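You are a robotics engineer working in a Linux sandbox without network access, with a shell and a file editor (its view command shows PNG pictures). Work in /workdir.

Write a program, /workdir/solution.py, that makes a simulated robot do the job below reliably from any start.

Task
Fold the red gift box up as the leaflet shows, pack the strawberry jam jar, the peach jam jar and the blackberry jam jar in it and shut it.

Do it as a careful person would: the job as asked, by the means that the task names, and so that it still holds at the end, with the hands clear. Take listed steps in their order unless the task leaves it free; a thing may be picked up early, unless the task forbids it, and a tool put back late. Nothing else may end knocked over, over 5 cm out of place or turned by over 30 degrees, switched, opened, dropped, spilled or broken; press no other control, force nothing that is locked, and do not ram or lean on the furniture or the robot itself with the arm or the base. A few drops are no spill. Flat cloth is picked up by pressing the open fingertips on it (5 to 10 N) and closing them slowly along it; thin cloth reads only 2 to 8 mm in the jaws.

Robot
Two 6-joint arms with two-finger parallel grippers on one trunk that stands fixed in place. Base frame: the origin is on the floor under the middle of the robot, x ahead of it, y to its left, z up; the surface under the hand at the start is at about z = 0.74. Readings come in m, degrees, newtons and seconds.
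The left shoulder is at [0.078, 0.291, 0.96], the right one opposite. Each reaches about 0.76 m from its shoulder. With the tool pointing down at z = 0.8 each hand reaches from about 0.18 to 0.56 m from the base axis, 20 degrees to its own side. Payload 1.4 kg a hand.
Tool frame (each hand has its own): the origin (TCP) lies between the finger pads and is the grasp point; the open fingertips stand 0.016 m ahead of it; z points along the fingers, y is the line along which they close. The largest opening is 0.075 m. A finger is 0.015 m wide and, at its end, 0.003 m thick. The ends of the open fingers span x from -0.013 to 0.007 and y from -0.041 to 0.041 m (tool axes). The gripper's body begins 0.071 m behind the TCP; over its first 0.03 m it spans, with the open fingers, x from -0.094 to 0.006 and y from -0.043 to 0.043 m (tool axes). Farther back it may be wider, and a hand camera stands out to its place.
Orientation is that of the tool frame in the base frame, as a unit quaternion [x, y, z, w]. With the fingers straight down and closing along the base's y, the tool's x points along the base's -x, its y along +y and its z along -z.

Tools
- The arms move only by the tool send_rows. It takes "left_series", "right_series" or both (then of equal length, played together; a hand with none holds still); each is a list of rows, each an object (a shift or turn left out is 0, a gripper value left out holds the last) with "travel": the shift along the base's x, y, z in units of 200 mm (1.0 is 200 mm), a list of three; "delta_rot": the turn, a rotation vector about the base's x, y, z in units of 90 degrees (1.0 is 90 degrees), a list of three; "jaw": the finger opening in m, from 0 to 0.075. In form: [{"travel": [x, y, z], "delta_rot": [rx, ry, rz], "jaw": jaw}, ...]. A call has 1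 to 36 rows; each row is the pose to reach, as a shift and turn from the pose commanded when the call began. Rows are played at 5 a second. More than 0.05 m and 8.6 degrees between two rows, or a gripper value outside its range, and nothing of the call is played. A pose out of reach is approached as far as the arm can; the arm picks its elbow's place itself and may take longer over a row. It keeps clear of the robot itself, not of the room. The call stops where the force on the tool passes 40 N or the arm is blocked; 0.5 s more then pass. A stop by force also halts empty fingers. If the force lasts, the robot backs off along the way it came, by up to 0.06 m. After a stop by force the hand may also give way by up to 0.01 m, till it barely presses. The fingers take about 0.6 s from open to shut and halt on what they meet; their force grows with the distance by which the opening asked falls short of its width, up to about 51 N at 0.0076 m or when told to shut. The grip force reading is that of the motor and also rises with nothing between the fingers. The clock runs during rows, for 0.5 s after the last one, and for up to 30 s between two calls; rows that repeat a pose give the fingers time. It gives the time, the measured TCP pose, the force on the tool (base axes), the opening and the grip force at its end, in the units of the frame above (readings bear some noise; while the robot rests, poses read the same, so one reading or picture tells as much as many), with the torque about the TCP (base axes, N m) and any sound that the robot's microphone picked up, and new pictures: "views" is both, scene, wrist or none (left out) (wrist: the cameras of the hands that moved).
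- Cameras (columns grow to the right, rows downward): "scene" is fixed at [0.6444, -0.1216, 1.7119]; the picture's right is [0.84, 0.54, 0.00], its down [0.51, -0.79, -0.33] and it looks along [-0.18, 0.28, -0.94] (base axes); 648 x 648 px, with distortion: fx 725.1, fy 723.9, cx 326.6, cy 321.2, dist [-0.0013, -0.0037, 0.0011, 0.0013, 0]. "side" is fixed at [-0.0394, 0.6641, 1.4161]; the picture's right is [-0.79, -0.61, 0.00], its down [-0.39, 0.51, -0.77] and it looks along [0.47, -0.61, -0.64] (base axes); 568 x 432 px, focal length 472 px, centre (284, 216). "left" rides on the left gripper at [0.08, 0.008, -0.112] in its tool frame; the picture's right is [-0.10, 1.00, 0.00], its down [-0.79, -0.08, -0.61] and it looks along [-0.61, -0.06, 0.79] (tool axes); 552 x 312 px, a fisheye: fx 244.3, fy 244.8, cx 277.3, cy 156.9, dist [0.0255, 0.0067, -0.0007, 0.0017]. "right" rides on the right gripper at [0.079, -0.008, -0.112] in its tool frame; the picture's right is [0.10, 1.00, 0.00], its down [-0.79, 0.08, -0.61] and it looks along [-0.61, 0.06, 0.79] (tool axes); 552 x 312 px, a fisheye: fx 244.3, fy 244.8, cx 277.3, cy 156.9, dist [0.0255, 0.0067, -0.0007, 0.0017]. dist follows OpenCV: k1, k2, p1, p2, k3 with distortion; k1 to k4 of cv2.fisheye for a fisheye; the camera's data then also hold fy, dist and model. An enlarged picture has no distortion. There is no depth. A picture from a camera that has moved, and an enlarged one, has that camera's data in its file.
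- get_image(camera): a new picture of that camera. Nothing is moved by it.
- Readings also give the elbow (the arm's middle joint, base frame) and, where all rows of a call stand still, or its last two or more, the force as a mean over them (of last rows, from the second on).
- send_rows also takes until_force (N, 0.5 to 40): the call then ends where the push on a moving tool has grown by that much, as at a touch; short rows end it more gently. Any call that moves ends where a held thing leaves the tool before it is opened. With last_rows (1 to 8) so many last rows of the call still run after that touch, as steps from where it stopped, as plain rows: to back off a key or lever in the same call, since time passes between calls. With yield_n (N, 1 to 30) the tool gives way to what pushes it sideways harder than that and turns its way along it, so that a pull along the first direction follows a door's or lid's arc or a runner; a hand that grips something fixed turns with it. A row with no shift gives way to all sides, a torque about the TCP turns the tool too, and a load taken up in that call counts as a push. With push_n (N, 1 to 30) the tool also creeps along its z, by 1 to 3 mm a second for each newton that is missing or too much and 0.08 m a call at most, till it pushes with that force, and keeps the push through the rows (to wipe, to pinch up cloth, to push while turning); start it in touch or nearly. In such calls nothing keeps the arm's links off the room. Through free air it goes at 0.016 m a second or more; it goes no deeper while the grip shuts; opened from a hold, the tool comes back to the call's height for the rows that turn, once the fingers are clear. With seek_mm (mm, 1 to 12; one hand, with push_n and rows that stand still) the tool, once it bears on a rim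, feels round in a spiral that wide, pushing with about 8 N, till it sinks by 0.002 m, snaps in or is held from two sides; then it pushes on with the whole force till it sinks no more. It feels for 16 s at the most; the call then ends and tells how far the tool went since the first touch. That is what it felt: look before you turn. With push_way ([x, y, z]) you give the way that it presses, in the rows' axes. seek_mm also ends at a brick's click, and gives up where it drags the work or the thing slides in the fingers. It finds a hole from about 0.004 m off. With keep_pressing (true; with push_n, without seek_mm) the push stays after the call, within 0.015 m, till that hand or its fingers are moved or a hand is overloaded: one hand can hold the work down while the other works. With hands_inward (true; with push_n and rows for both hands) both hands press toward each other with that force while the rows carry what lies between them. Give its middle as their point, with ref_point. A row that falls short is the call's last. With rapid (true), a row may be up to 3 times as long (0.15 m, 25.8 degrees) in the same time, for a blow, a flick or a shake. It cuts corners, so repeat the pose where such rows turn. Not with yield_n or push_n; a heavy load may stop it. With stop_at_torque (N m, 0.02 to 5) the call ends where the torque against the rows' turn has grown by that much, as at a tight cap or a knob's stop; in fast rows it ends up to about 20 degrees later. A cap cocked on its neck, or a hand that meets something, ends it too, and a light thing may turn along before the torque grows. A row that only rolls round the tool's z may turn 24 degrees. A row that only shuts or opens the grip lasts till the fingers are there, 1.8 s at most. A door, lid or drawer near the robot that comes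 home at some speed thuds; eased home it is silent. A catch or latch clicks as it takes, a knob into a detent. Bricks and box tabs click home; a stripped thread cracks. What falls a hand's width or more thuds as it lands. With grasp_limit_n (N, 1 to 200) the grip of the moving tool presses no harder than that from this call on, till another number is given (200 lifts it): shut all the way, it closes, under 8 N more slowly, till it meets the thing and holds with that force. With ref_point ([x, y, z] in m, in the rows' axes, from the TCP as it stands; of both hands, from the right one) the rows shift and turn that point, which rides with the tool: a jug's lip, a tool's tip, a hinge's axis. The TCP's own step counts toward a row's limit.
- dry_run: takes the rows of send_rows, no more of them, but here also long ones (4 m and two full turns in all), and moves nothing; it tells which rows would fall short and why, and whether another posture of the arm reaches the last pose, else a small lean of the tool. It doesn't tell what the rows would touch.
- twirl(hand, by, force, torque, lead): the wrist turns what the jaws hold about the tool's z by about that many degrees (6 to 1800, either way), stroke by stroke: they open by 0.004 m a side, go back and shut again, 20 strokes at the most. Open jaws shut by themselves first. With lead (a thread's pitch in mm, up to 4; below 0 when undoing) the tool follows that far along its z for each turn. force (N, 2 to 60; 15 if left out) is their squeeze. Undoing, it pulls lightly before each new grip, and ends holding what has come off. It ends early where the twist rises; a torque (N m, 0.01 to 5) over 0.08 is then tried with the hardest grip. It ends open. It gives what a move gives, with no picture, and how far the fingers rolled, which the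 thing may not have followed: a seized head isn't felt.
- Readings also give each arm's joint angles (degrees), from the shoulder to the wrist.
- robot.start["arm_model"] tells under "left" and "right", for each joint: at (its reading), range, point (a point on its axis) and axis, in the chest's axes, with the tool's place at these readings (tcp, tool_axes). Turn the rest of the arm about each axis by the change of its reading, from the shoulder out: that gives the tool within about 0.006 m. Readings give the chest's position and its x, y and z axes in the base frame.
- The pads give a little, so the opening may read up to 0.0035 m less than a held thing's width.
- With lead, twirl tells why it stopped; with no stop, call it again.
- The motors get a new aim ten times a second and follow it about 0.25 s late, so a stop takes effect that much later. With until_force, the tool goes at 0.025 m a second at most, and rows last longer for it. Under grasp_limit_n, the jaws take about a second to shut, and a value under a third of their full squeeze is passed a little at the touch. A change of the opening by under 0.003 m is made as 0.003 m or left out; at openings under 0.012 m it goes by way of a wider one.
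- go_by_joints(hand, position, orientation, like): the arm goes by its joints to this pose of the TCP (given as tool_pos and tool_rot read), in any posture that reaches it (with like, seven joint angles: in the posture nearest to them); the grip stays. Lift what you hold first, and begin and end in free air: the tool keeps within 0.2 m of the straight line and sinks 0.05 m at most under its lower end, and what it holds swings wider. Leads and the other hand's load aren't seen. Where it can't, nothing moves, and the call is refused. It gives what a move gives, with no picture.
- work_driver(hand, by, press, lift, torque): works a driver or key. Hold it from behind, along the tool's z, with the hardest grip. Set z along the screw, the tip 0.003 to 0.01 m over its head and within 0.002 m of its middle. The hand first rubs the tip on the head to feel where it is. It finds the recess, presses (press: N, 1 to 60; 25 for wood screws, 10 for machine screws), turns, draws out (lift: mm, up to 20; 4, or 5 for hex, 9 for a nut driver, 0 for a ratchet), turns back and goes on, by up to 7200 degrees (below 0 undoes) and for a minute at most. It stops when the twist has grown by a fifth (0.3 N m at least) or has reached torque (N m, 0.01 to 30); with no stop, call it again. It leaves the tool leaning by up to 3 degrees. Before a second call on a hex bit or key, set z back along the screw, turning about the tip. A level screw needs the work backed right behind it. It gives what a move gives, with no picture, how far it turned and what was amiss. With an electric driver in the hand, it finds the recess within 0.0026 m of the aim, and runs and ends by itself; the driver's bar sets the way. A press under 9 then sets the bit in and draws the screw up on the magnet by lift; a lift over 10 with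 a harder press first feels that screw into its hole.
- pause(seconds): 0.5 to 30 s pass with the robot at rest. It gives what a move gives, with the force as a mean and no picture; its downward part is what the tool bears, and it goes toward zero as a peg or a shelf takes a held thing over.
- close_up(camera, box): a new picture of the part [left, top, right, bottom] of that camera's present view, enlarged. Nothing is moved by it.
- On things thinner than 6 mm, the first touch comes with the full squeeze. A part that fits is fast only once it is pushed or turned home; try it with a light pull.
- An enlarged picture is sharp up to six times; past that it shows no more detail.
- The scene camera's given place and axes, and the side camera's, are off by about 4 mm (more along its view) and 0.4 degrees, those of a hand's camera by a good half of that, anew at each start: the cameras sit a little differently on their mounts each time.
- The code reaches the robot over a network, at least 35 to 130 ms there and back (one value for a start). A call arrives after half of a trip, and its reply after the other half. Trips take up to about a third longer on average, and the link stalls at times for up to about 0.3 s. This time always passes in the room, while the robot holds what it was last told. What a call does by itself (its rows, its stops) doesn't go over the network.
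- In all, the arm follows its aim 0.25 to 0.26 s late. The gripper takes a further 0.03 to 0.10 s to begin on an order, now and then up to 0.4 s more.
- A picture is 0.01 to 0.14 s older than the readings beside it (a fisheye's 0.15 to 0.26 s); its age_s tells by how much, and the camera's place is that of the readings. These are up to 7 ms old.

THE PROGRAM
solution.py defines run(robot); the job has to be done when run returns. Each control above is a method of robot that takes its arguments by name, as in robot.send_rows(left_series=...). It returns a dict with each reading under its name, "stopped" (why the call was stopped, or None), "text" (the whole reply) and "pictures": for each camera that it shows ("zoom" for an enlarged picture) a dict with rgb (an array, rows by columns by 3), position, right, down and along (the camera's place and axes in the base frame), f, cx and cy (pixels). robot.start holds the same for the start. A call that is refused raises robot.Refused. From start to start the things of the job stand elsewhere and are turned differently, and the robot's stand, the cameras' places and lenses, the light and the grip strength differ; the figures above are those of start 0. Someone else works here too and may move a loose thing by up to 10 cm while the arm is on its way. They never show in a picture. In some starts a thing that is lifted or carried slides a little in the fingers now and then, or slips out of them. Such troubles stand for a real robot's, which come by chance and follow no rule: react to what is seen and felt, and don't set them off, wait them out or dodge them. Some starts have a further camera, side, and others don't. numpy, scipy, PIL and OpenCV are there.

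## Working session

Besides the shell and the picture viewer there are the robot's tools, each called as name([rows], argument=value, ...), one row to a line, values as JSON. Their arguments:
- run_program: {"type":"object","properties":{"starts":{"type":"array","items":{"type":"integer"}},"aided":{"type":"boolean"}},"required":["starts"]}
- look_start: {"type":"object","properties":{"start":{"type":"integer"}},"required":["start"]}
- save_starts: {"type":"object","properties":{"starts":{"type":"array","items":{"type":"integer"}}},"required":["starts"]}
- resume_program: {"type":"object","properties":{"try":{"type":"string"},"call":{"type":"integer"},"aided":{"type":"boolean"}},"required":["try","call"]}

Start 0 reads:
clock: 0.0
left_tool_pos: [0.2957, 0.1584, 1.0133]
left_tool_rot: [0.004, 1.0, 0.002, 0.005]
left_wrist_force: [-0.2, 0.5, -0.6]
left_torque: [-0.01, 0.01, -0.01]
left_finger_gap: 0.0751
left_grasp_force: 0.1
left_joint angles: [27.1, 9.1, 0.0, 87.1, 83.3, 90.5, 26.8]
left_elbow: [0.1151, 0.2719, 1.2212]
right_tool_pos: [0.3051, -0.1311, 0.9997]
right_tool_rot: [-0.004, 1.0, 0.005, -0.002]
right_wrist_force: [0.8, -0.6, -0.7]
right_torque: [0.01, 0.03, 0.02]
right_finger_gap: 0.0751
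right_grasp_force: 0.1
right_joint angles: [30.1, 13.9, 0.0, 84.5, 81.5, 89.4, 29.6]
right_elbow: [0.1321, -0.258, 1.2161]
chest position: [0.0, 0.0002, 0.96]
chest axes: [[1.0, -0.0004, 0.0], [0.0004, 1.0, 0.0], [0.0, 0.0, 1.0]]
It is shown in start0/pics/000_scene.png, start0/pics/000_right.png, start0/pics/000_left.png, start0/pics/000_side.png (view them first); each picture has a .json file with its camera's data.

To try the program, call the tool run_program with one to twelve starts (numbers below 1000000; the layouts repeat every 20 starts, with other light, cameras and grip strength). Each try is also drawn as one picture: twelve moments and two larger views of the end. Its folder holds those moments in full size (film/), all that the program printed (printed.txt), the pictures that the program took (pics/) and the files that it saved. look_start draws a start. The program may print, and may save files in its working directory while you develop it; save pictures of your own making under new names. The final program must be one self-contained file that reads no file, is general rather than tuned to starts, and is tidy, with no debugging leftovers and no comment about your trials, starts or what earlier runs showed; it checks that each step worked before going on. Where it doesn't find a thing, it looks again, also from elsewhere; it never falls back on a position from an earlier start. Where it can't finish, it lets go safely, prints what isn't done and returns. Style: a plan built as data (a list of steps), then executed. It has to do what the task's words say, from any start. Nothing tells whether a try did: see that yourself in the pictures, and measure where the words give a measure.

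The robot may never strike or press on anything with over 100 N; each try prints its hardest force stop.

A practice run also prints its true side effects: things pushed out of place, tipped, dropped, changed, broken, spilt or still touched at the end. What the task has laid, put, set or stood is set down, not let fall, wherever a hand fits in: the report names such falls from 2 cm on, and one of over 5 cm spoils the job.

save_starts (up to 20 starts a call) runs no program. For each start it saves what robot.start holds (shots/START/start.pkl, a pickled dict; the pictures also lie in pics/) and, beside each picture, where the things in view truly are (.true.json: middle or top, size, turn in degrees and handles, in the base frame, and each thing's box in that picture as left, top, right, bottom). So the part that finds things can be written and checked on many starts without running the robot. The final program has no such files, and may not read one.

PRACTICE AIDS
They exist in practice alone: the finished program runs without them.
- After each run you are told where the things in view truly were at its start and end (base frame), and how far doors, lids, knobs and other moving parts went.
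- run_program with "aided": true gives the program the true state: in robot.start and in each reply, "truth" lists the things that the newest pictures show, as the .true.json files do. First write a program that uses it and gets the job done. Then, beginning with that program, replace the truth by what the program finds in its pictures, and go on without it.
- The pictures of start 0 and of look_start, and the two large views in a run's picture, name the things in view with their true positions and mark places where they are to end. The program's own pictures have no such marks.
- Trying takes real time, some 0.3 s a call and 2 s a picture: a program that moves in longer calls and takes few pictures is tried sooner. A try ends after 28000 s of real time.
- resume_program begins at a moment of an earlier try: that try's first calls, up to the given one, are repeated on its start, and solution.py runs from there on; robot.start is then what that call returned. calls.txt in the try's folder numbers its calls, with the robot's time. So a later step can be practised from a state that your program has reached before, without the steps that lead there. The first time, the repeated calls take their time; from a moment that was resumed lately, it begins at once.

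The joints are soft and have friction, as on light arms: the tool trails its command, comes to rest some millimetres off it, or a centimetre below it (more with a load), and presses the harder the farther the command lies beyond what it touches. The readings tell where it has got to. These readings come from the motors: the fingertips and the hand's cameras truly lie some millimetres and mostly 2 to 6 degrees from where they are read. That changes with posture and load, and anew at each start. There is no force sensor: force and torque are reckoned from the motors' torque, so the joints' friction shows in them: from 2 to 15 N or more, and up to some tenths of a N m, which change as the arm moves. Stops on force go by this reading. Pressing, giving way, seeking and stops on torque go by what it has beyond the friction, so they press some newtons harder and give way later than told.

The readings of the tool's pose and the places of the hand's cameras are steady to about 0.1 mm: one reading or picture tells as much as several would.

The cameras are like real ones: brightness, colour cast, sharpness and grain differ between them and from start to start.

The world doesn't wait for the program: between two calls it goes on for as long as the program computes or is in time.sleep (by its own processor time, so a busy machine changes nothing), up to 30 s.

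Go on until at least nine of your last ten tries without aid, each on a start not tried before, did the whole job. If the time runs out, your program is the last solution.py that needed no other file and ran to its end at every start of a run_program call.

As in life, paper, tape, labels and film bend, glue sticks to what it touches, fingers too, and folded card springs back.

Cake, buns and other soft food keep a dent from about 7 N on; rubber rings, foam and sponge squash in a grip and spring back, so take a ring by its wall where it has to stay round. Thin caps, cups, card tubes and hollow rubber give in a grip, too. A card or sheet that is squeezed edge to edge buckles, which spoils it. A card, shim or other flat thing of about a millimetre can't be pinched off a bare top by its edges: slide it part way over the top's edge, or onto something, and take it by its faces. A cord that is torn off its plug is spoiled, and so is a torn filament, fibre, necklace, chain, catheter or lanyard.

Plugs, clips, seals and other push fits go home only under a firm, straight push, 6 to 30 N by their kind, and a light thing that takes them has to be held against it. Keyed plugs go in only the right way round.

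```bash
cd /workdir; ls -laR . | head -50; cat start0/pics/*.json; nproc; free -g; python3 -c "import cv2, numpy, scipy; print(cv2.__version__, numpy.__version__, scipy.__version__)"
```

```text
.:
total 16
drwxr-xr-x  4 agent agent 4096 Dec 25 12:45 .
drwxr-xr-x 22 root  root  4096 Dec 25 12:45 ..
drwxr-xr-x  2 agent agent 4096 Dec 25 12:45 pics
drwxr-xr-x  3 agent agent 4096 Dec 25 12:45 start0

./pics:
total 8
drwxr-xr-x 2 agent agent 4096 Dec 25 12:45 .
drwxr-xr-x 4 agent agent 4096 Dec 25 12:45 ..

./start0:
total 12
drwxr-xr-x 3 agent agent 4096 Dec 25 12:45 .
drwxr-xr-x 4 agent agent 4096 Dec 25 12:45 ..
drwxr-xr-x 2 agent agent 4096 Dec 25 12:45 pics

./start0/pics:
total 1424
drwxr-xr-x 2 agent agent   4096 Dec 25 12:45 .
drwxr-xr-x 3 agent agent   4096 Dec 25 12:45 ..
-rw-r--r-- 1 agent agent    274 Jan  1  1970 000_left.json
-rw-r--r-- 1 agent agent 246434 Jan  1  1970 000_left.png
-rw-r--r-- 1 agent agent    273 Jan  1  1970 000_right.json
-rw-r--r-- 1 agent agent 280666 Jan  1  1970 000_right.png
-rw-r--r-- 1 agent agent    277 Jan  1  1970 000_scene.json
-rw-r--r-- 1 agent agent 522750 Jan  1  1970 000_scene.png
-rw-r--r-- 1 agent agent    200 Jan  1  1970 000_side.json
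-rw-r--r-- 1 agent agent 372944 Jan  1  1970 000_side.png
{"position": [0.2145, 0.1661, 1.1232], "right": [0.1035, 0.9946, 0.0028], "down": [0.7799, -0.0829, 0.6204], "along": [0.6173, -0.062, -0.7843], "f": 244.3, "cx": 277.3, "cy": 156.9, "fy": 244.8, "dist": [0.0255, 0.0067, -0.0007, 0.0017], "model": "fisheye", "age_s": 0.205}{"position": [0.226, -0.1403, 1.1118], "right": [-0.1075, 0.9942, 0.0094], "down": [0.7886, 0.0795, 0.6097], "along": [0.6053, 0.073, -0.7926], "f": 244.3, "cx": 277.3, "cy": 156.9, "fy": 244.8, "dist": [0.0255, 0.0067, -0.0007, 0.0017], "model": "fisheye", "age_s": 0.242}{"position": [0.6444, -0.1216, 1.7119], "right": [0.8402, 0.5423, 0.0], "down": [0.5111, -0.7917, -0.3346], "along": [-0.1815, 0.2811, -0.9424], "f": 725.1, "cx": 326.6, "cy": 321.2, "fy": 723.9, "dist": [-0.0013, -0.0037, 0.0011, 0.0013, 0], "model": "radial", "age_s": 0.053}{"position": [-0.0394, 0.6641, 1.4161], "right": [-0.7907, -0.6122, 0.0], "down": [-0.3918, 0.5061, -0.7683], "along": [0.4703, -0.6075, -0.6401], "f": 472.5, "cx": 284.0, "cy": 216.0, "age_s": 0.047}2
               total        used        free      shared  buff/cache   available
Mem:               3           0           3           0           0           3
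Swap:              0           0           0
4.12.0 2.3.5 1.16.1
```

View /workdir/start0/pics/000_scene.png

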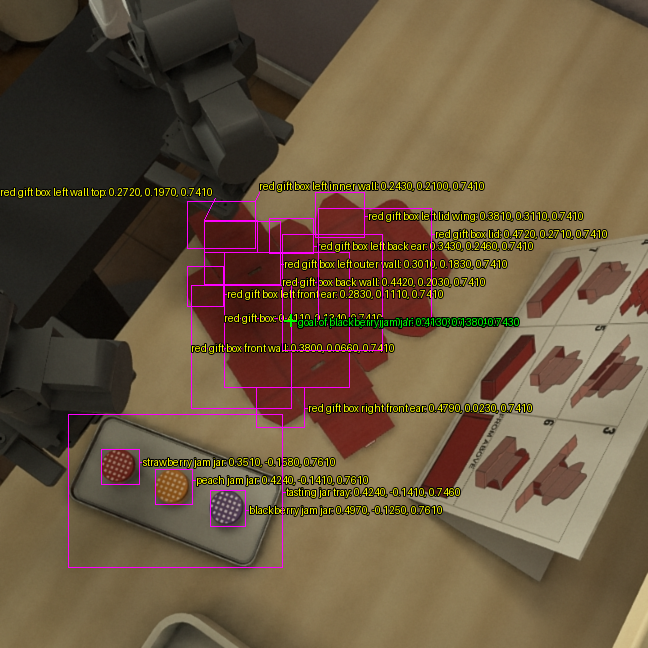

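View /workdir/start0/pics/000_side.png

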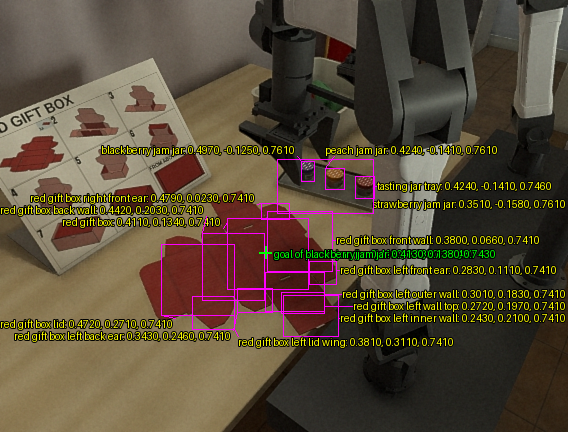

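View /workdir/start0/pics/000_left.png

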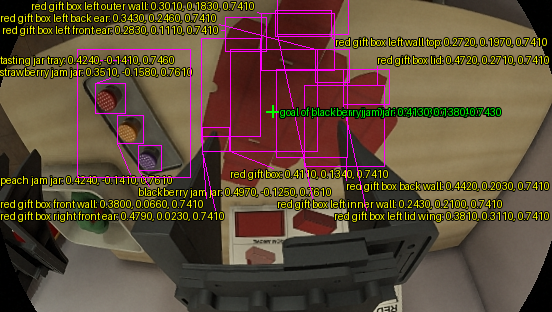

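View /workdir/start0/pics/000_right.png

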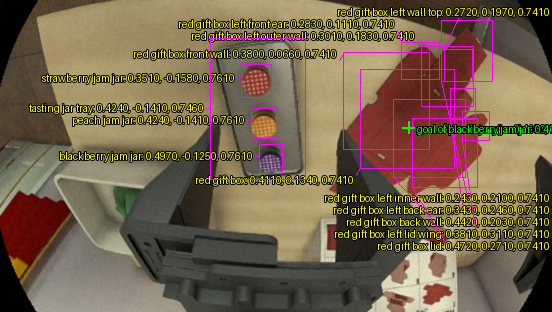

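save_starts(starts=[0,1,2,3,4,5,6,7,8,9,10,11,12,13,14,15,16,17,18,19])

```text
shots/0: start.pkl, pics/000_scene.true.json, pics/000_right.true.json, pics/000_left.true.json, pics/000_side.true.json
shots/1: start.pkl, pics/000_scene.true.json, pics/000_right.true.json, pics/000_left.true.json, pics/000_side.true.json
shots/2: start.pkl, pics/000_scene.true.json, pics/000_right.true.json, pics/000_left.true.json, pics/000_side.true.json
shots/3: start.pkl, pics/000_scene.true.json, pics/000_right.true.json, pics/000_left.true.json, pics/000_side.true.json
shots/4: start.pkl, pics/000_scene.true.json, pics/000_right.true.json, pics/000_left.true.json, pics/000_side.true.json
shots/5: start.pkl, pics/000_scene.true.json, pics/000_right.true.json, pics/000_left.true.json, pics/000_side.true.json
shots/6: start.pkl, pics/000_scene.true.json, pics/000_right.true.json, pics/000_left.true.json, pics/000_side.true.json
shots/7: start.pkl, pics/000_scene.true.json, pics/000_right.true.json, pics/000_left.true.json, pics/000_side.true.json
shots/8: start.pkl, pics/000_scene.true.json, pics/000_right.true.json, pics/000_left.true.json, pics/000_side.true.json
shots/9: start.pkl, pics/000_scene.true.json, pics/000_right.true.json, pics/000_left.true.json, pics/000_side.true.json
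shots/10: start.pkl, pics/000_scene.true.json, pics/000_right.true.json, pics/000_left.true.json, pics/000_side.true.json
shots/11: start.pkl, pics/000_scene.true.json, pics/000_right.true.json, pics/000_left.true.json, pics/000_side.true.json
shots/12: start.pkl, pics/000_scene.true.json, pics/000_right.true.json, pics/000_left.true.json, pics/000_side.true.json
shots/13: start.pkl, pics/000_scene.true.json, pics/000_right.true.json, pics/000_left.true.json, pics/000_side.true.json
shots/14: start.pkl, pics/000_scene.true.json, pics/000_right.true.json, pics/000_left.true.json, pics/000_side.true.json
shots/15: start.pkl, pics/000_scene.true.json, pics/000_right.true.json, pics/000_left.true.json, pics/000_side.true.json
shots/16: start.pkl, pics/000_scene.true.json, pics/000_right.true.json, pics/000_left.true.json, pics/000_side.true.json
shots/17: start.pkl, pics/000_scene.true.json, pics/000_right.true.json, pics/000_left.true.json, pics/000_side.true.json
shots/18: start.pkl, pics/000_scene.true.json, pics/000_right.true.json, pics/000_left.true.json, pics/000_side.true.json
shots/19: start.pkl, pics/000_scene.true.json, pics/000_right.true.json, pics/000_left.true.json, pics/000_side.true.json
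```

```bash
cd /workdir; ls -R shots/0 shots/1; cat shots/0/pics/000_scene.true.json; echo; python3 -c "
import pickle
d=pickle.load(open('shots/0/start.pkl','rb'))
for k,v in d.items():
    if k=='pictures':
        for c,p in v.items(): print(c,{a:(b if a!='rgb' else b.shape) for a,b in p.items()})
    else: print(k,':',v)
"
```

```text
shots/0:
pics
start.pkl

shots/0/pics:
000_left.json
000_left.png
000_left.true.json
000_right.json
000_right.png
000_right.true.json
000_scene.json
000_scene.png
000_scene.true.json
000_side.json
000_side.png
000_side.true.json

shots/1:
pics
start.pkl

shots/1/pics:
000_left.json
000_left.png
000_left.true.json
000_right.json
000_right.png
000_right.true.json
000_scene.json
000_scene.png
000_scene.true.json
000_side.json
000_side.png
000_side.true.json
{"time_s": 0.0, "things": [{"name": "red gift box", "centre": [0.411, 0.134, 0.741], "size": [0.181, 0.093, 0.003], "yaw": -24.0, "tilt": 0, "foot_top_z": [0.74, 0.743], "box": [224, 252, 349, 387]}, {"name": "strawberry jam jar", "centre": [0.351, -0.158, 0.761], "size": [0.042, 0.042, 0.035], "yaw": -77.0, "tilt": 0, "foot_top_z": [0.744, 0.779], "box": [101, 449, 139, 484]}, {"name": "red gift box inside", "top": [0.413, 0.138, 0.743], "size": [0.137, 0.066], "yaw": -24.0}, {"name": "peach jam jar", "centre": [0.424, -0.141, 0.761], "size": [0.042, 0.042, 0.035], "yaw": -77.0, "tilt": 0, "foot_top_z": [0.744, 0.779], "box": [155, 469, 192, 504]}, {"name": "blackberry jam jar", "centre": [0.497, -0.125, 0.761], "size": [0.042, 0.042, 0.035], "yaw": -77.0, "tilt": 0, "foot_top_z": [0.744, 0.779], "box": [210, 490, 245, 526]}, {"name": "red gift box left outer wall", "centre": [0.301, 0.183, 0.741], "moves": "turns", "axis": [0.41, 0.91, 0.0], "pivot": [0.328, 0.171, 0.741], "now": -0.0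, "shut_open": [90.0, 0.0], "box": [204, 221, 280, 284]}, {"name": "red gift box left front ear", "centre": [0.283, 0.111, 0.741], "handles": [[0.271, 0.12, 0.741]], "moves": "turns", "axis": [0.41, 0.91, 0.0], "pivot": [0.3, 0.101, 0.741], "now": -0.0, "shut_open": [90.0, 0.0], "box": [187, 266, 223, 306]}, {"name": "red gift box left wall top", "centre": [0.272, 0.197, 0.741], "moves": "turns", "axis": [0.41, 0.91, 0.0], "pivot": [0.275, 0.195, 0.741], "now": -0.0, "shut_open": [90.0, 0.0], "box": [204, 220, 257, 252]}, {"name": "red gift box left inner wall", "centre": [0.243, 0.21, 0.741], "handles": [[0.224, 0.218, 0.741]], "moves": "turns", "axis": [0.41, 0.91, 0.0], "pivot": [0.269, 0.198, 0.741], "now": -0.0, "shut_open": [90.0, 0.0], "box": [187, 201, 255, 248]}, {"name": "tasting jar tray", "centre": [0.424, -0.141, 0.746], "size": [0.12, 0.26, 0.013], "yaw": -77.0, "tilt": 0, "foot_top_z": [0.74, 0.753], "box": [68, 414, 282, 567]}, {"name": "red gift box left back ear", "centre": [0.343, 0.246, 0.741], "handles": [[0.329, 0.248, 0.741]], "moves": "turns", "axis": [0.41, 0.91, 0.0], "pivot": [0.362, 0.24, 0.741], "now": 0.0, "shut_open": [90.0, 0.0], "box": [269, 218, 313, 253]}, {"name": "red gift box front wall", "centre": [0.38, 0.066, 0.741], "moves": "turns", "axis": [-0.91, 0.41, 0.0], "pivot": [0.392, 0.092, 0.741], "now": 0.0, "shut_open": [90.0, 0.0], "box": [191, 285, 291, 408]}, {"name": "red gift box back wall", "centre": [0.442, 0.203, 0.741], "moves": "turns", "axis": [0.91, -0.41, 0.0], "pivot": [0.43, 0.177, 0.741], "now": -0.0, "shut_open": [90.0, 0.0], "box": [282, 234, 382, 350]}, {"name": "red gift box left lid wing", "centre": [0.381, 0.311, 0.741], "handles": [[0.366, 0.328, 0.741]], "moves": "turns", "axis": [0.41, 0.91, 0.0], "pivot": [0.399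, 0.302, 0.741], "now": 0.0, "shut_open": [90.0, 0.0], "box": [315, 192, 364, 237]}, {"name": "red gift box lid", "centre": [0.472, 0.271, 0.741], "moves": "turns", "axis": [0.91, -0.41, 0.0], "pivot": [0.454, 0.23, 0.741], "now": -0.0, "shut_open": [90.0, 0.0], "box": [318, 208, 431, 324]}, {"name": "red gift box right front ear", "centre": [0.479, 0.023, 0.741], "handles": [[0.493, 0.02, 0.741]], "moves": "turns", "axis": [-0.41, -0.91, 0.0], "pivot": [0.459, 0.029, 0.741], "now": -0.0, "shut_open": [90.0, 0.0], "box": [256, 387, 304, 427]}]}
stopped : None
text : clock: 0.0
left_tool_pos: [0.2957, 0.1584, 1.0133]
left_tool_rot: [0.004, 1.0, 0.002, 0.005]
left_wrist_force: [-0.2, 0.5, -0.6]
left_torque: [-0.01, 0.01, -0.01]
left_finger_gap: 0.0751
left_grasp_force: 0.1
left_joint angles: [27.1, 9.1, 0.0, 87.1, 83.3, 90.5, 26.8]
left_elbow: [0.1151, 0.2719, 1.2212]
right_tool_pos: [0.3051, -0.1311, 0.9997]
right_tool_rot: [-0.004, 1.0, 0.005, -0.002]
right_wrist_force: [0.8, -0.6, -0.7]
right_torque: [0.01, 0.03, 0.02]
right_finger_gap: 0.0751
right_grasp_force: 0.1
right_joint angles: [30.1, 13.9, 0.0, 84.5, 81.5, 89.4, 29.6]
right_elbow: [0.1321, -0.258, 1.2161]
chest position: [0.0, 0.0002, 0.96]
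chest axes: [[1.0, -0.0004, 0.0], [0.0004, 1.0, 0.0], [0.0, 0.0, 1.0]]
clock : 0.0
left_tool_pos : [0.2957, 0.1584, 1.0133]
left_tool_rot : [0.004, 1.0, 0.002, 0.005]
left_wrist_force : [-0.2, 0.5, -0.6]
left_torque : [-0.01, 0.01, -0.01]
left_finger_gap : 0.0751
left_grasp_force : 0.1
left_joint angles : [27.1, 9.1, 0.0, 87.1, 83.3, 90.5, 26.8]
left_elbow : [0.1151, 0.2719, 1.2212]
right_tool_pos : [0.3051, -0.1311, 0.9997]
right_tool_rot : [-0.004, 1.0, 0.005, -0.002]
right_wrist_force : [0.8, -0.6, -0.7]
right_torque : [0.01, 0.03, 0.02]
right_finger_gap : 0.0751
right_grasp_force : 0.1
right_joint angles : [30.1, 13.9, 0.0, 84.5, 81.5, 89.4, 29.6]
right_elbow : [0.1321, -0.258, 1.2161]
chest position : [0.0, 0.0002, 0.96]
chest axes : [[1.0, -0.0004, 0.0], [0.0004, 1.0, 0.0], [0.0, 0.0, 1.0]]
scene {'position': array([ 0.6444, -0.1216,  1.7119]), 'right': array([0.8402, 0.5423, 0.    ]), 'down': array([ 0.5111, -0.7917, -0.3346]), 'along': array([-0.1815,  0.2811, -0.9424]), 'f': 725.1, 'cx': 326.6, 'cy': 321.2, 'fy': 723.9, 'dist': array([-0.0013, -0.0037,  0.0011,  0.0013,  0.    ]), 'model': 'radial', 'age_s': 0.053, 'rgb': (648, 648, 3)}
right {'position': array([ 0.226 , -0.1403,  1.1118]), 'right': array([-0.1075,  0.9942,  0.0094]), 'down': array([0.7886, 0.0795, 0.6097]), 'along': array([ 0.6053,  0.073 , -0.7926]), 'f': 244.3, 'cx': 277.3, 'cy': 156.9, 'fy': 244.8, 'dist': array([ 0.0255,  0.0067, -0.0007,  0.0017]), 'model': 'fisheye', 'age_s': 0.242, 'rgb': (312, 552, 3)}
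left {'position': array([0.2145, 0.1661, 1.1232]), 'right': array([0.1035, 0.9946, 0.0028]), 'down': array([ 0.7799, -0.0829,  0.6204]), 'along': array([ 0.6173, -0.062 , -0.7843]), 'f': 244.3, 'cx': 277.3, 'cy': 156.9, 'fy': 244.8, 'dist': array([ 0.0255,  0.0067, -0.0007,  0.0017]), 'model': 'fisheye', 'age_s': 0.205, 'rgb': (312, 552, 3)}
side {'position': array([-0.0394,  0.6641,  1.4161]), 'right': array([-0.7907, -0.6122,  0.    ]), 'down': array([-0.3918,  0.5061, -0.7683]), 'along': array([ 0.4703, -0.6075, -0.6401]), 'f': 472.5, 'cx': 284.0, 'cy': 216.0, 'age_s': 0.047, 'rgb': (432, 568, 3)}
arm_model : {'left': {'at': [27.14, 9.08, 0.0, 87.13, 83.33, 90.48, 26.76], 'range': [[-148.0, 173.0], [-88.0, 118.0], [0.0, 0.0], [2.0, 175.0], [-88.0, 88.0], [2.0, 178.0], [-118.0, 118.0]], 'point': [[0.06, 0.3, -0.0409], [0.0778, 0.2909, 0.0], [0.0778, 0.2909, 0.0], [0.1149, 0.2718, 0.2607], [0.3374, 0.1578, 0.2938], [0.3731, 0.1395, 0.2201], [0.3383, 0.1576, 0.1845]], 'axis': [[0.0, 0.0, -1.0], [0.4562, 0.8899, 0.0], [0.0, 0.0, 0.0], [0.4562, 0.8899, 0.0], [0.4562, 0.8899, 0.0], [0.8898, -0.4562, 0.008], [-0.0109, -0.0037, 0.9999]], 'slides': [False, False, False, False, False, False, False], 'tcp': [0.2957, 0.1584, 0.0531], 'tool_axes': [[-0.9999, 0.0067, -0.0109], [0.0066, 1.0, 0.0038], [0.0109, 0.0037, -0.9999]]}, 'right': {'at': [30.09, 13.94, 0.0, 84.48, 81.46, 89.37, 29.56], 'range': [[-148.0, 173.0], [-88.0, 118.0], [0.0, 0.0], [2.0, 175.0], [-88.0, 88.0], [2.0, 178.0], [-118.0, 118.0]], 'point': [[0.06, -0.3, -0.0409], [0.0773, -0.29, 0.0], [0.0773, -0.29, 0.0], [0.1323, -0.2581, 0.2562], [0.3496, -0.1322, 0.2797], [0.384, -0.1123, 0.2058], [0.3497, -0.1317, 0.1704]], 'axis': [[0.0, 0.0, 1.0], [-0.5013, 0.8653, 0.0], [0.0, 0.0, 0.0], [-0.5013, 0.8653, 0.0], [-0.5013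, 0.8653, 0.0], [-0.8653, -0.5013, -0.0021], [-0.0037, 0.0106, -0.9999]], 'slides': [False, False, False, False, False, False, False], 'tcp': [0.3052, -0.1308, 0.0396], 'tool_axes': [[-1.0, -0.0093, 0.0036], [-0.0092, 0.9999, 0.0106], [-0.0037, 0.0106, -0.9999]]}}
```

View /workdir/shots/0/pics/000_scene.png

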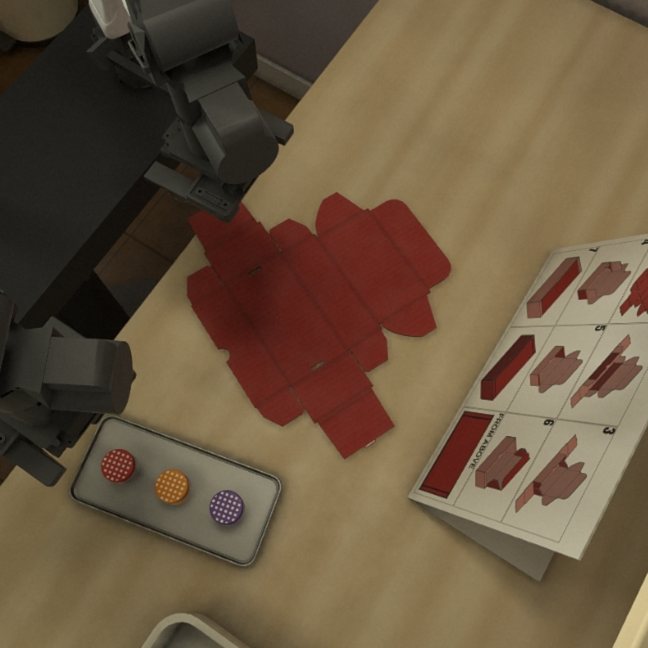

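```bash
cd /workdir; python3 -c "
import cv2, numpy as np
for k in range(0,20,10):
    ims=[cv2.resize(cv2.imread(f'shots/{i}/pics/000_scene.png'),(400,400),interpolation=cv2.INTER_AREA) for i in range(k,k+10)]
    for j,im in enumerate(ims): cv2.putText(im,str(k+j),(5,25),0,0.9,(0,255,255),2)
    ims+= [np.zeros_like(ims[0])]*2
    cv2.imwrite(f'/tmp/m{k}.png',np.vstack([np.hstack(ims[r*4:r*4+4]) for r in range(3)]))
"
python3 - <<'E'
import json,pickle
for i in range(20):
    T={}
    for c in ['scene','left','right','side']:
        try:
            for t in json.load(open(f'/workdir/shots/{i}/pics/000_{c}.true.json'))['things']: T[t['name']]=t
        except Exception as e: print('no',c)
    d=pickle.load(open(f'/workdir/shots/{i}/start.pkl','rb'))
    print(i, list(d['pictures']), d['chest position'], d['pictures']['scene']['position'], d['pictures']['scene']['rgb'].shape, d['pictures']['scene']['f'])
    for n,t in T.items():
        if 'moves' not in t: print('    ',n,t.get('centre',t.get('top')),t['size'],t['yaw'])
E
```

```text
0 ['scene', 'right', 'left', 'side'] [0.0, 0.0002, 0.96] [ 0.6444 -0.1216  1.7119] (648, 648, 3) 725.1
     red gift box [0.411, 0.134, 0.741] [0.181, 0.093, 0.003] -24.0
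     strawberry jam jar [0.351, -0.158, 0.761] [0.042, 0.042, 0.035] -77.0
     red gift box inside [0.413, 0.138, 0.743] [0.137, 0.066] -24.0
     peach jam jar [0.424, -0.141, 0.761] [0.042, 0.042, 0.035] -77.0
     blackberry jam jar [0.497, -0.125, 0.761] [0.042, 0.042, 0.035] -77.0
     tasting jar tray [0.424, -0.141, 0.746] [0.12, 0.26, 0.013] -77.0
1 ['scene', 'right', 'left', 'side'] [-0.0002, -0.0001, 0.9599] [ 0.1058 -0.1294  1.8295] (648, 648, 3) 637.4
     red gift box [0.367, 0.307, 0.741] [0.181, 0.093, 0.003] -71.0
     strawberry jam jar [0.284, -0.089, 0.761] [0.042, 0.042, 0.035] -83.0
     red gift box inside [0.371, 0.308, 0.743] [0.137, 0.066] -71.0
     peach jam jar [0.358, -0.079, 0.761] [0.042, 0.042, 0.035] -83.0
     blackberry jam jar [0.432, -0.069, 0.761] [0.042, 0.042, 0.035] -83.0
2 ['scene', 'right', 'left', 'side'] [0.0, 0.0, 0.9601] [0.5337 0.0738 1.8486] (648, 648, 3) 548.1
     red gift box [0.44, 0.172, 0.741] [0.181, 0.093, 0.003] -67.0
     strawberry jam jar [0.418, -0.182, 0.761] [0.042, 0.042, 0.035] -86.0
     red gift box inside [0.444, 0.174, 0.743] [0.137, 0.066] -67.0
     peach jam jar [0.493, -0.178, 0.761] [0.042, 0.042, 0.035] -86.0
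     blackberry jam jar [0.568, -0.173, 0.761] [0.042, 0.042, 0.035] -86.0
3 ['scene', 'right', 'left', 'side'] [0.0002, -0.0, 0.96] [0.273  0.0853 1.8457] (648, 648, 3) 536.8
     red gift box [0.404, 0.246, 0.741] [0.181, 0.093, 0.003] -96.0
     strawberry jam jar [0.33, -0.213, 0.761] [0.042, 0.042, 0.035] -90.0
     red gift box inside [0.408, 0.246, 0.743] [0.137, 0.066] -96.0
     peach jam jar [0.405, -0.214, 0.761] [0.042, 0.042, 0.035] -90.0
     blackberry jam jar [0.48, -0.215, 0.761] [0.042, 0.042, 0.035] -90.0
     tasting jar tray [0.405, -0.214, 0.746] [0.12, 0.26, 0.013] -90.0
4 ['scene', 'right', 'left', 'side'] [0.0001, 0.0001, 0.96] [0.2131 0.3064 1.8306] (648, 648, 3) 596.4
     red gift box [0.374, 0.302, 0.741] [0.181, 0.093, 0.003] -106.0
     strawberry jam jar [0.367, -0.11, 0.761] [0.042, 0.042, 0.035] -78.0
     red gift box inside [0.378, 0.301, 0.743] [0.137, 0.066] -106.0
     peach jam jar [0.44, -0.095, 0.761] [0.042, 0.042, 0.035] -78.0
     blackberry jam jar [0.514, -0.08, 0.761] [0.042, 0.042, 0.035] -78.0
5 ['scene', 'right', 'left', 'side'] [0.0, -0.0001, 0.96] [0.3504 0.2811 1.7552] (648, 648, 3) 685.1
     red gift box [0.366, 0.132, 0.741] [0.181, 0.093, 0.003] -64.0
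     strawberry jam jar [0.297, -0.133, 0.761] [0.042, 0.042, 0.035] -98.0
     red gift box inside [0.37, 0.133, 0.743] [0.137, 0.066] -64.0
     peach jam jar [0.371, -0.143, 0.761] [0.042, 0.042, 0.035] -98.0
     blackberry jam jar [0.445, -0.153, 0.761] [0.042, 0.042, 0.035] -98.0
     tasting jar tray [0.371, -0.143, 0.746] [0.12, 0.26, 0.013] -98.0
6 ['scene', 'right', 'left', 'side'] [0.0001, -0.0001, 0.9601] [0.2953 0.3246 1.7659] (648, 648, 3) 516.1
     red gift box [0.411, 0.182, 0.741] [0.181, 0.093, 0.003] -36.0
     strawberry jam jar [0.396, -0.1, 0.761] [0.042, 0.042, 0.035] -83.0
     red gift box inside [0.413, 0.186, 0.743] [0.137, 0.066] -36.0
     peach jam jar [0.47, -0.092, 0.761] [0.042, 0.042, 0.035] -83.0
     blackberry jam jar [0.545, -0.083, 0.761] [0.042, 0.042, 0.035] -83.0
     tasting jar tray [0.47, -0.092, 0.746] [0.12, 0.26, 0.013] -83.0
7 ['scene', 'right', 'left', 'side'] [-0.0001, -0.0001, 0.9599] [0.1213 0.3874 2.05  ] (648, 648, 3) 769.2
     red gift box [0.313, 0.168, 0.741] [0.181, 0.093, 0.003] -142.0
     strawberry jam jar [0.318, -0.261, 0.761] [0.042, 0.042, 0.035] -91.0
     red gift box inside [0.315, 0.165, 0.743] [0.137, 0.066] -142.0
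     peach jam jar [0.393, -0.263, 0.761] [0.042, 0.042, 0.035] -91.0
     blackberry jam jar [0.468, -0.264, 0.761] [0.042, 0.042, 0.035] -91.0
     tasting jar tray [0.393, -0.263, 0.746] [0.12, 0.26, 0.013] -91.0
8 ['scene', 'right', 'left', 'side'] [-0.0, 0.0, 0.9599] [0.2508 0.357  1.8389] (648, 648, 3) 598.8
     red gift box [0.329, 0.254, 0.741] [0.181, 0.093, 0.003] -86.0
     strawberry jam jar [0.373, -0.076, 0.761] [0.042, 0.042, 0.035] -91.0
     red gift box inside [0.333, 0.254, 0.743] [0.137, 0.066] -86.0
     peach jam jar [0.448, -0.077, 0.761] [0.042, 0.042, 0.035] -91.0
     blackberry jam jar [0.523, -0.079, 0.761] [0.042, 0.042, 0.035] -91.0
9 ['scene', 'right', 'left', 'side'] [0.0002, 0.0001, 0.9599] [0.5287 0.158  1.7832] (648, 648, 3) 691.4
     red gift box [0.36, 0.082, 0.741] [0.181, 0.093, 0.003] -97.0
     strawberry jam jar [0.297, -0.247, 0.761] [0.042, 0.042, 0.035] -89.0
     red gift box inside [0.364, 0.081, 0.743] [0.137, 0.066] -97.0
     peach jam jar [0.372, -0.246, 0.761] [0.042, 0.042, 0.035] -89.0
     blackberry jam jar [0.447, -0.246, 0.761] [0.042, 0.042, 0.035] -89.0
     tasting jar tray [0.372, -0.246, 0.746] [0.12, 0.26, 0.013] -89.0
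10 ['scene', 'right', 'left', 'side'] [-0.0001, -0.0001, 0.96] [0.363  0.2636 1.7826] (648, 648, 3) 666.5
     red gift box [0.349, 0.135, 0.741] [0.181, 0.093, 0.003] -94.0
     strawberry jam jar [0.284, -0.252, 0.761] [0.042, 0.042, 0.035] -77.0
     red gift box inside [0.353, 0.135, 0.743] [0.137, 0.066] -94.0
     peach jam jar [0.357, -0.235, 0.761] [0.042, 0.042, 0.035] -77.0
     blackberry jam jar [0.43, -0.218, 0.761] [0.042, 0.042, 0.035] -77.0
     tasting jar tray [0.357, -0.235, 0.746] [0.12, 0.26, 0.013] -77.0
11 ['scene', 'right', 'left', 'side'] [-0.0001, 0.0001, 0.9599] [0.4364 0.1745 1.7942] (648, 648, 3) 602.7
     red gift box [0.285, 0.156, 0.741] [0.181, 0.093, 0.003] -94.0
     strawberry jam jar [0.234, -0.225, 0.761] [0.042, 0.042, 0.035] -99.0
     red gift box inside [0.289, 0.156, 0.743] [0.137, 0.066] -94.0
     peach jam jar [0.308, -0.237, 0.761] [0.042, 0.042, 0.035] -99.0
     blackberry jam jar [0.382, -0.249, 0.761] [0.042, 0.042, 0.035] -99.0
     tasting jar tray [0.308, -0.237, 0.746] [0.12, 0.26, 0.013] -99.0
12 ['scene', 'right', 'left', 'side'] [-0.0001, -0.0, 0.96] [0.4652 0.1771 1.8149] (648, 648, 3) 621.7
     red gift box [0.316, 0.144, 0.741] [0.181, 0.093, 0.003] -98.0
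     strawberry jam jar [0.293, -0.234, 0.761] [0.042, 0.042, 0.035] -97.0
     red gift box inside [0.319, 0.144, 0.743] [0.137, 0.066] -98.0
     peach jam jar [0.367, -0.243, 0.761] [0.042, 0.042, 0.035] -97.0
     blackberry jam jar [0.442, -0.252, 0.761] [0.042, 0.042, 0.035] -97.0
     tasting jar tray [0.367, -0.243, 0.746] [0.12, 0.26, 0.013] -97.0
13 ['scene', 'right', 'left', 'side'] [0.0001, -0.0001, 0.96] [0.095  0.2914 2.2013] (648, 648, 3) 754.9
     red gift box [0.398, 0.353, 0.741] [0.181, 0.093, 0.003] -70.0
     strawberry jam jar [0.361, -0.075, 0.761] [0.042, 0.042, 0.035] -91.0
     red gift box inside [0.402, 0.354, 0.743] [0.137, 0.066] -70.0
     peach jam jar [0.436, -0.077, 0.761] [0.042, 0.042, 0.035] -91.0
     blackberry jam jar [0.511, -0.078, 0.761] [0.042, 0.042, 0.035] -91.0
     washing basket [0.65, -0.36, 0.79] [0.33, 0.26, 0.1] -90.0Traceback (most recent call last):
  File "<stdin>", line 11, in <module>
KeyError: 'size'
```

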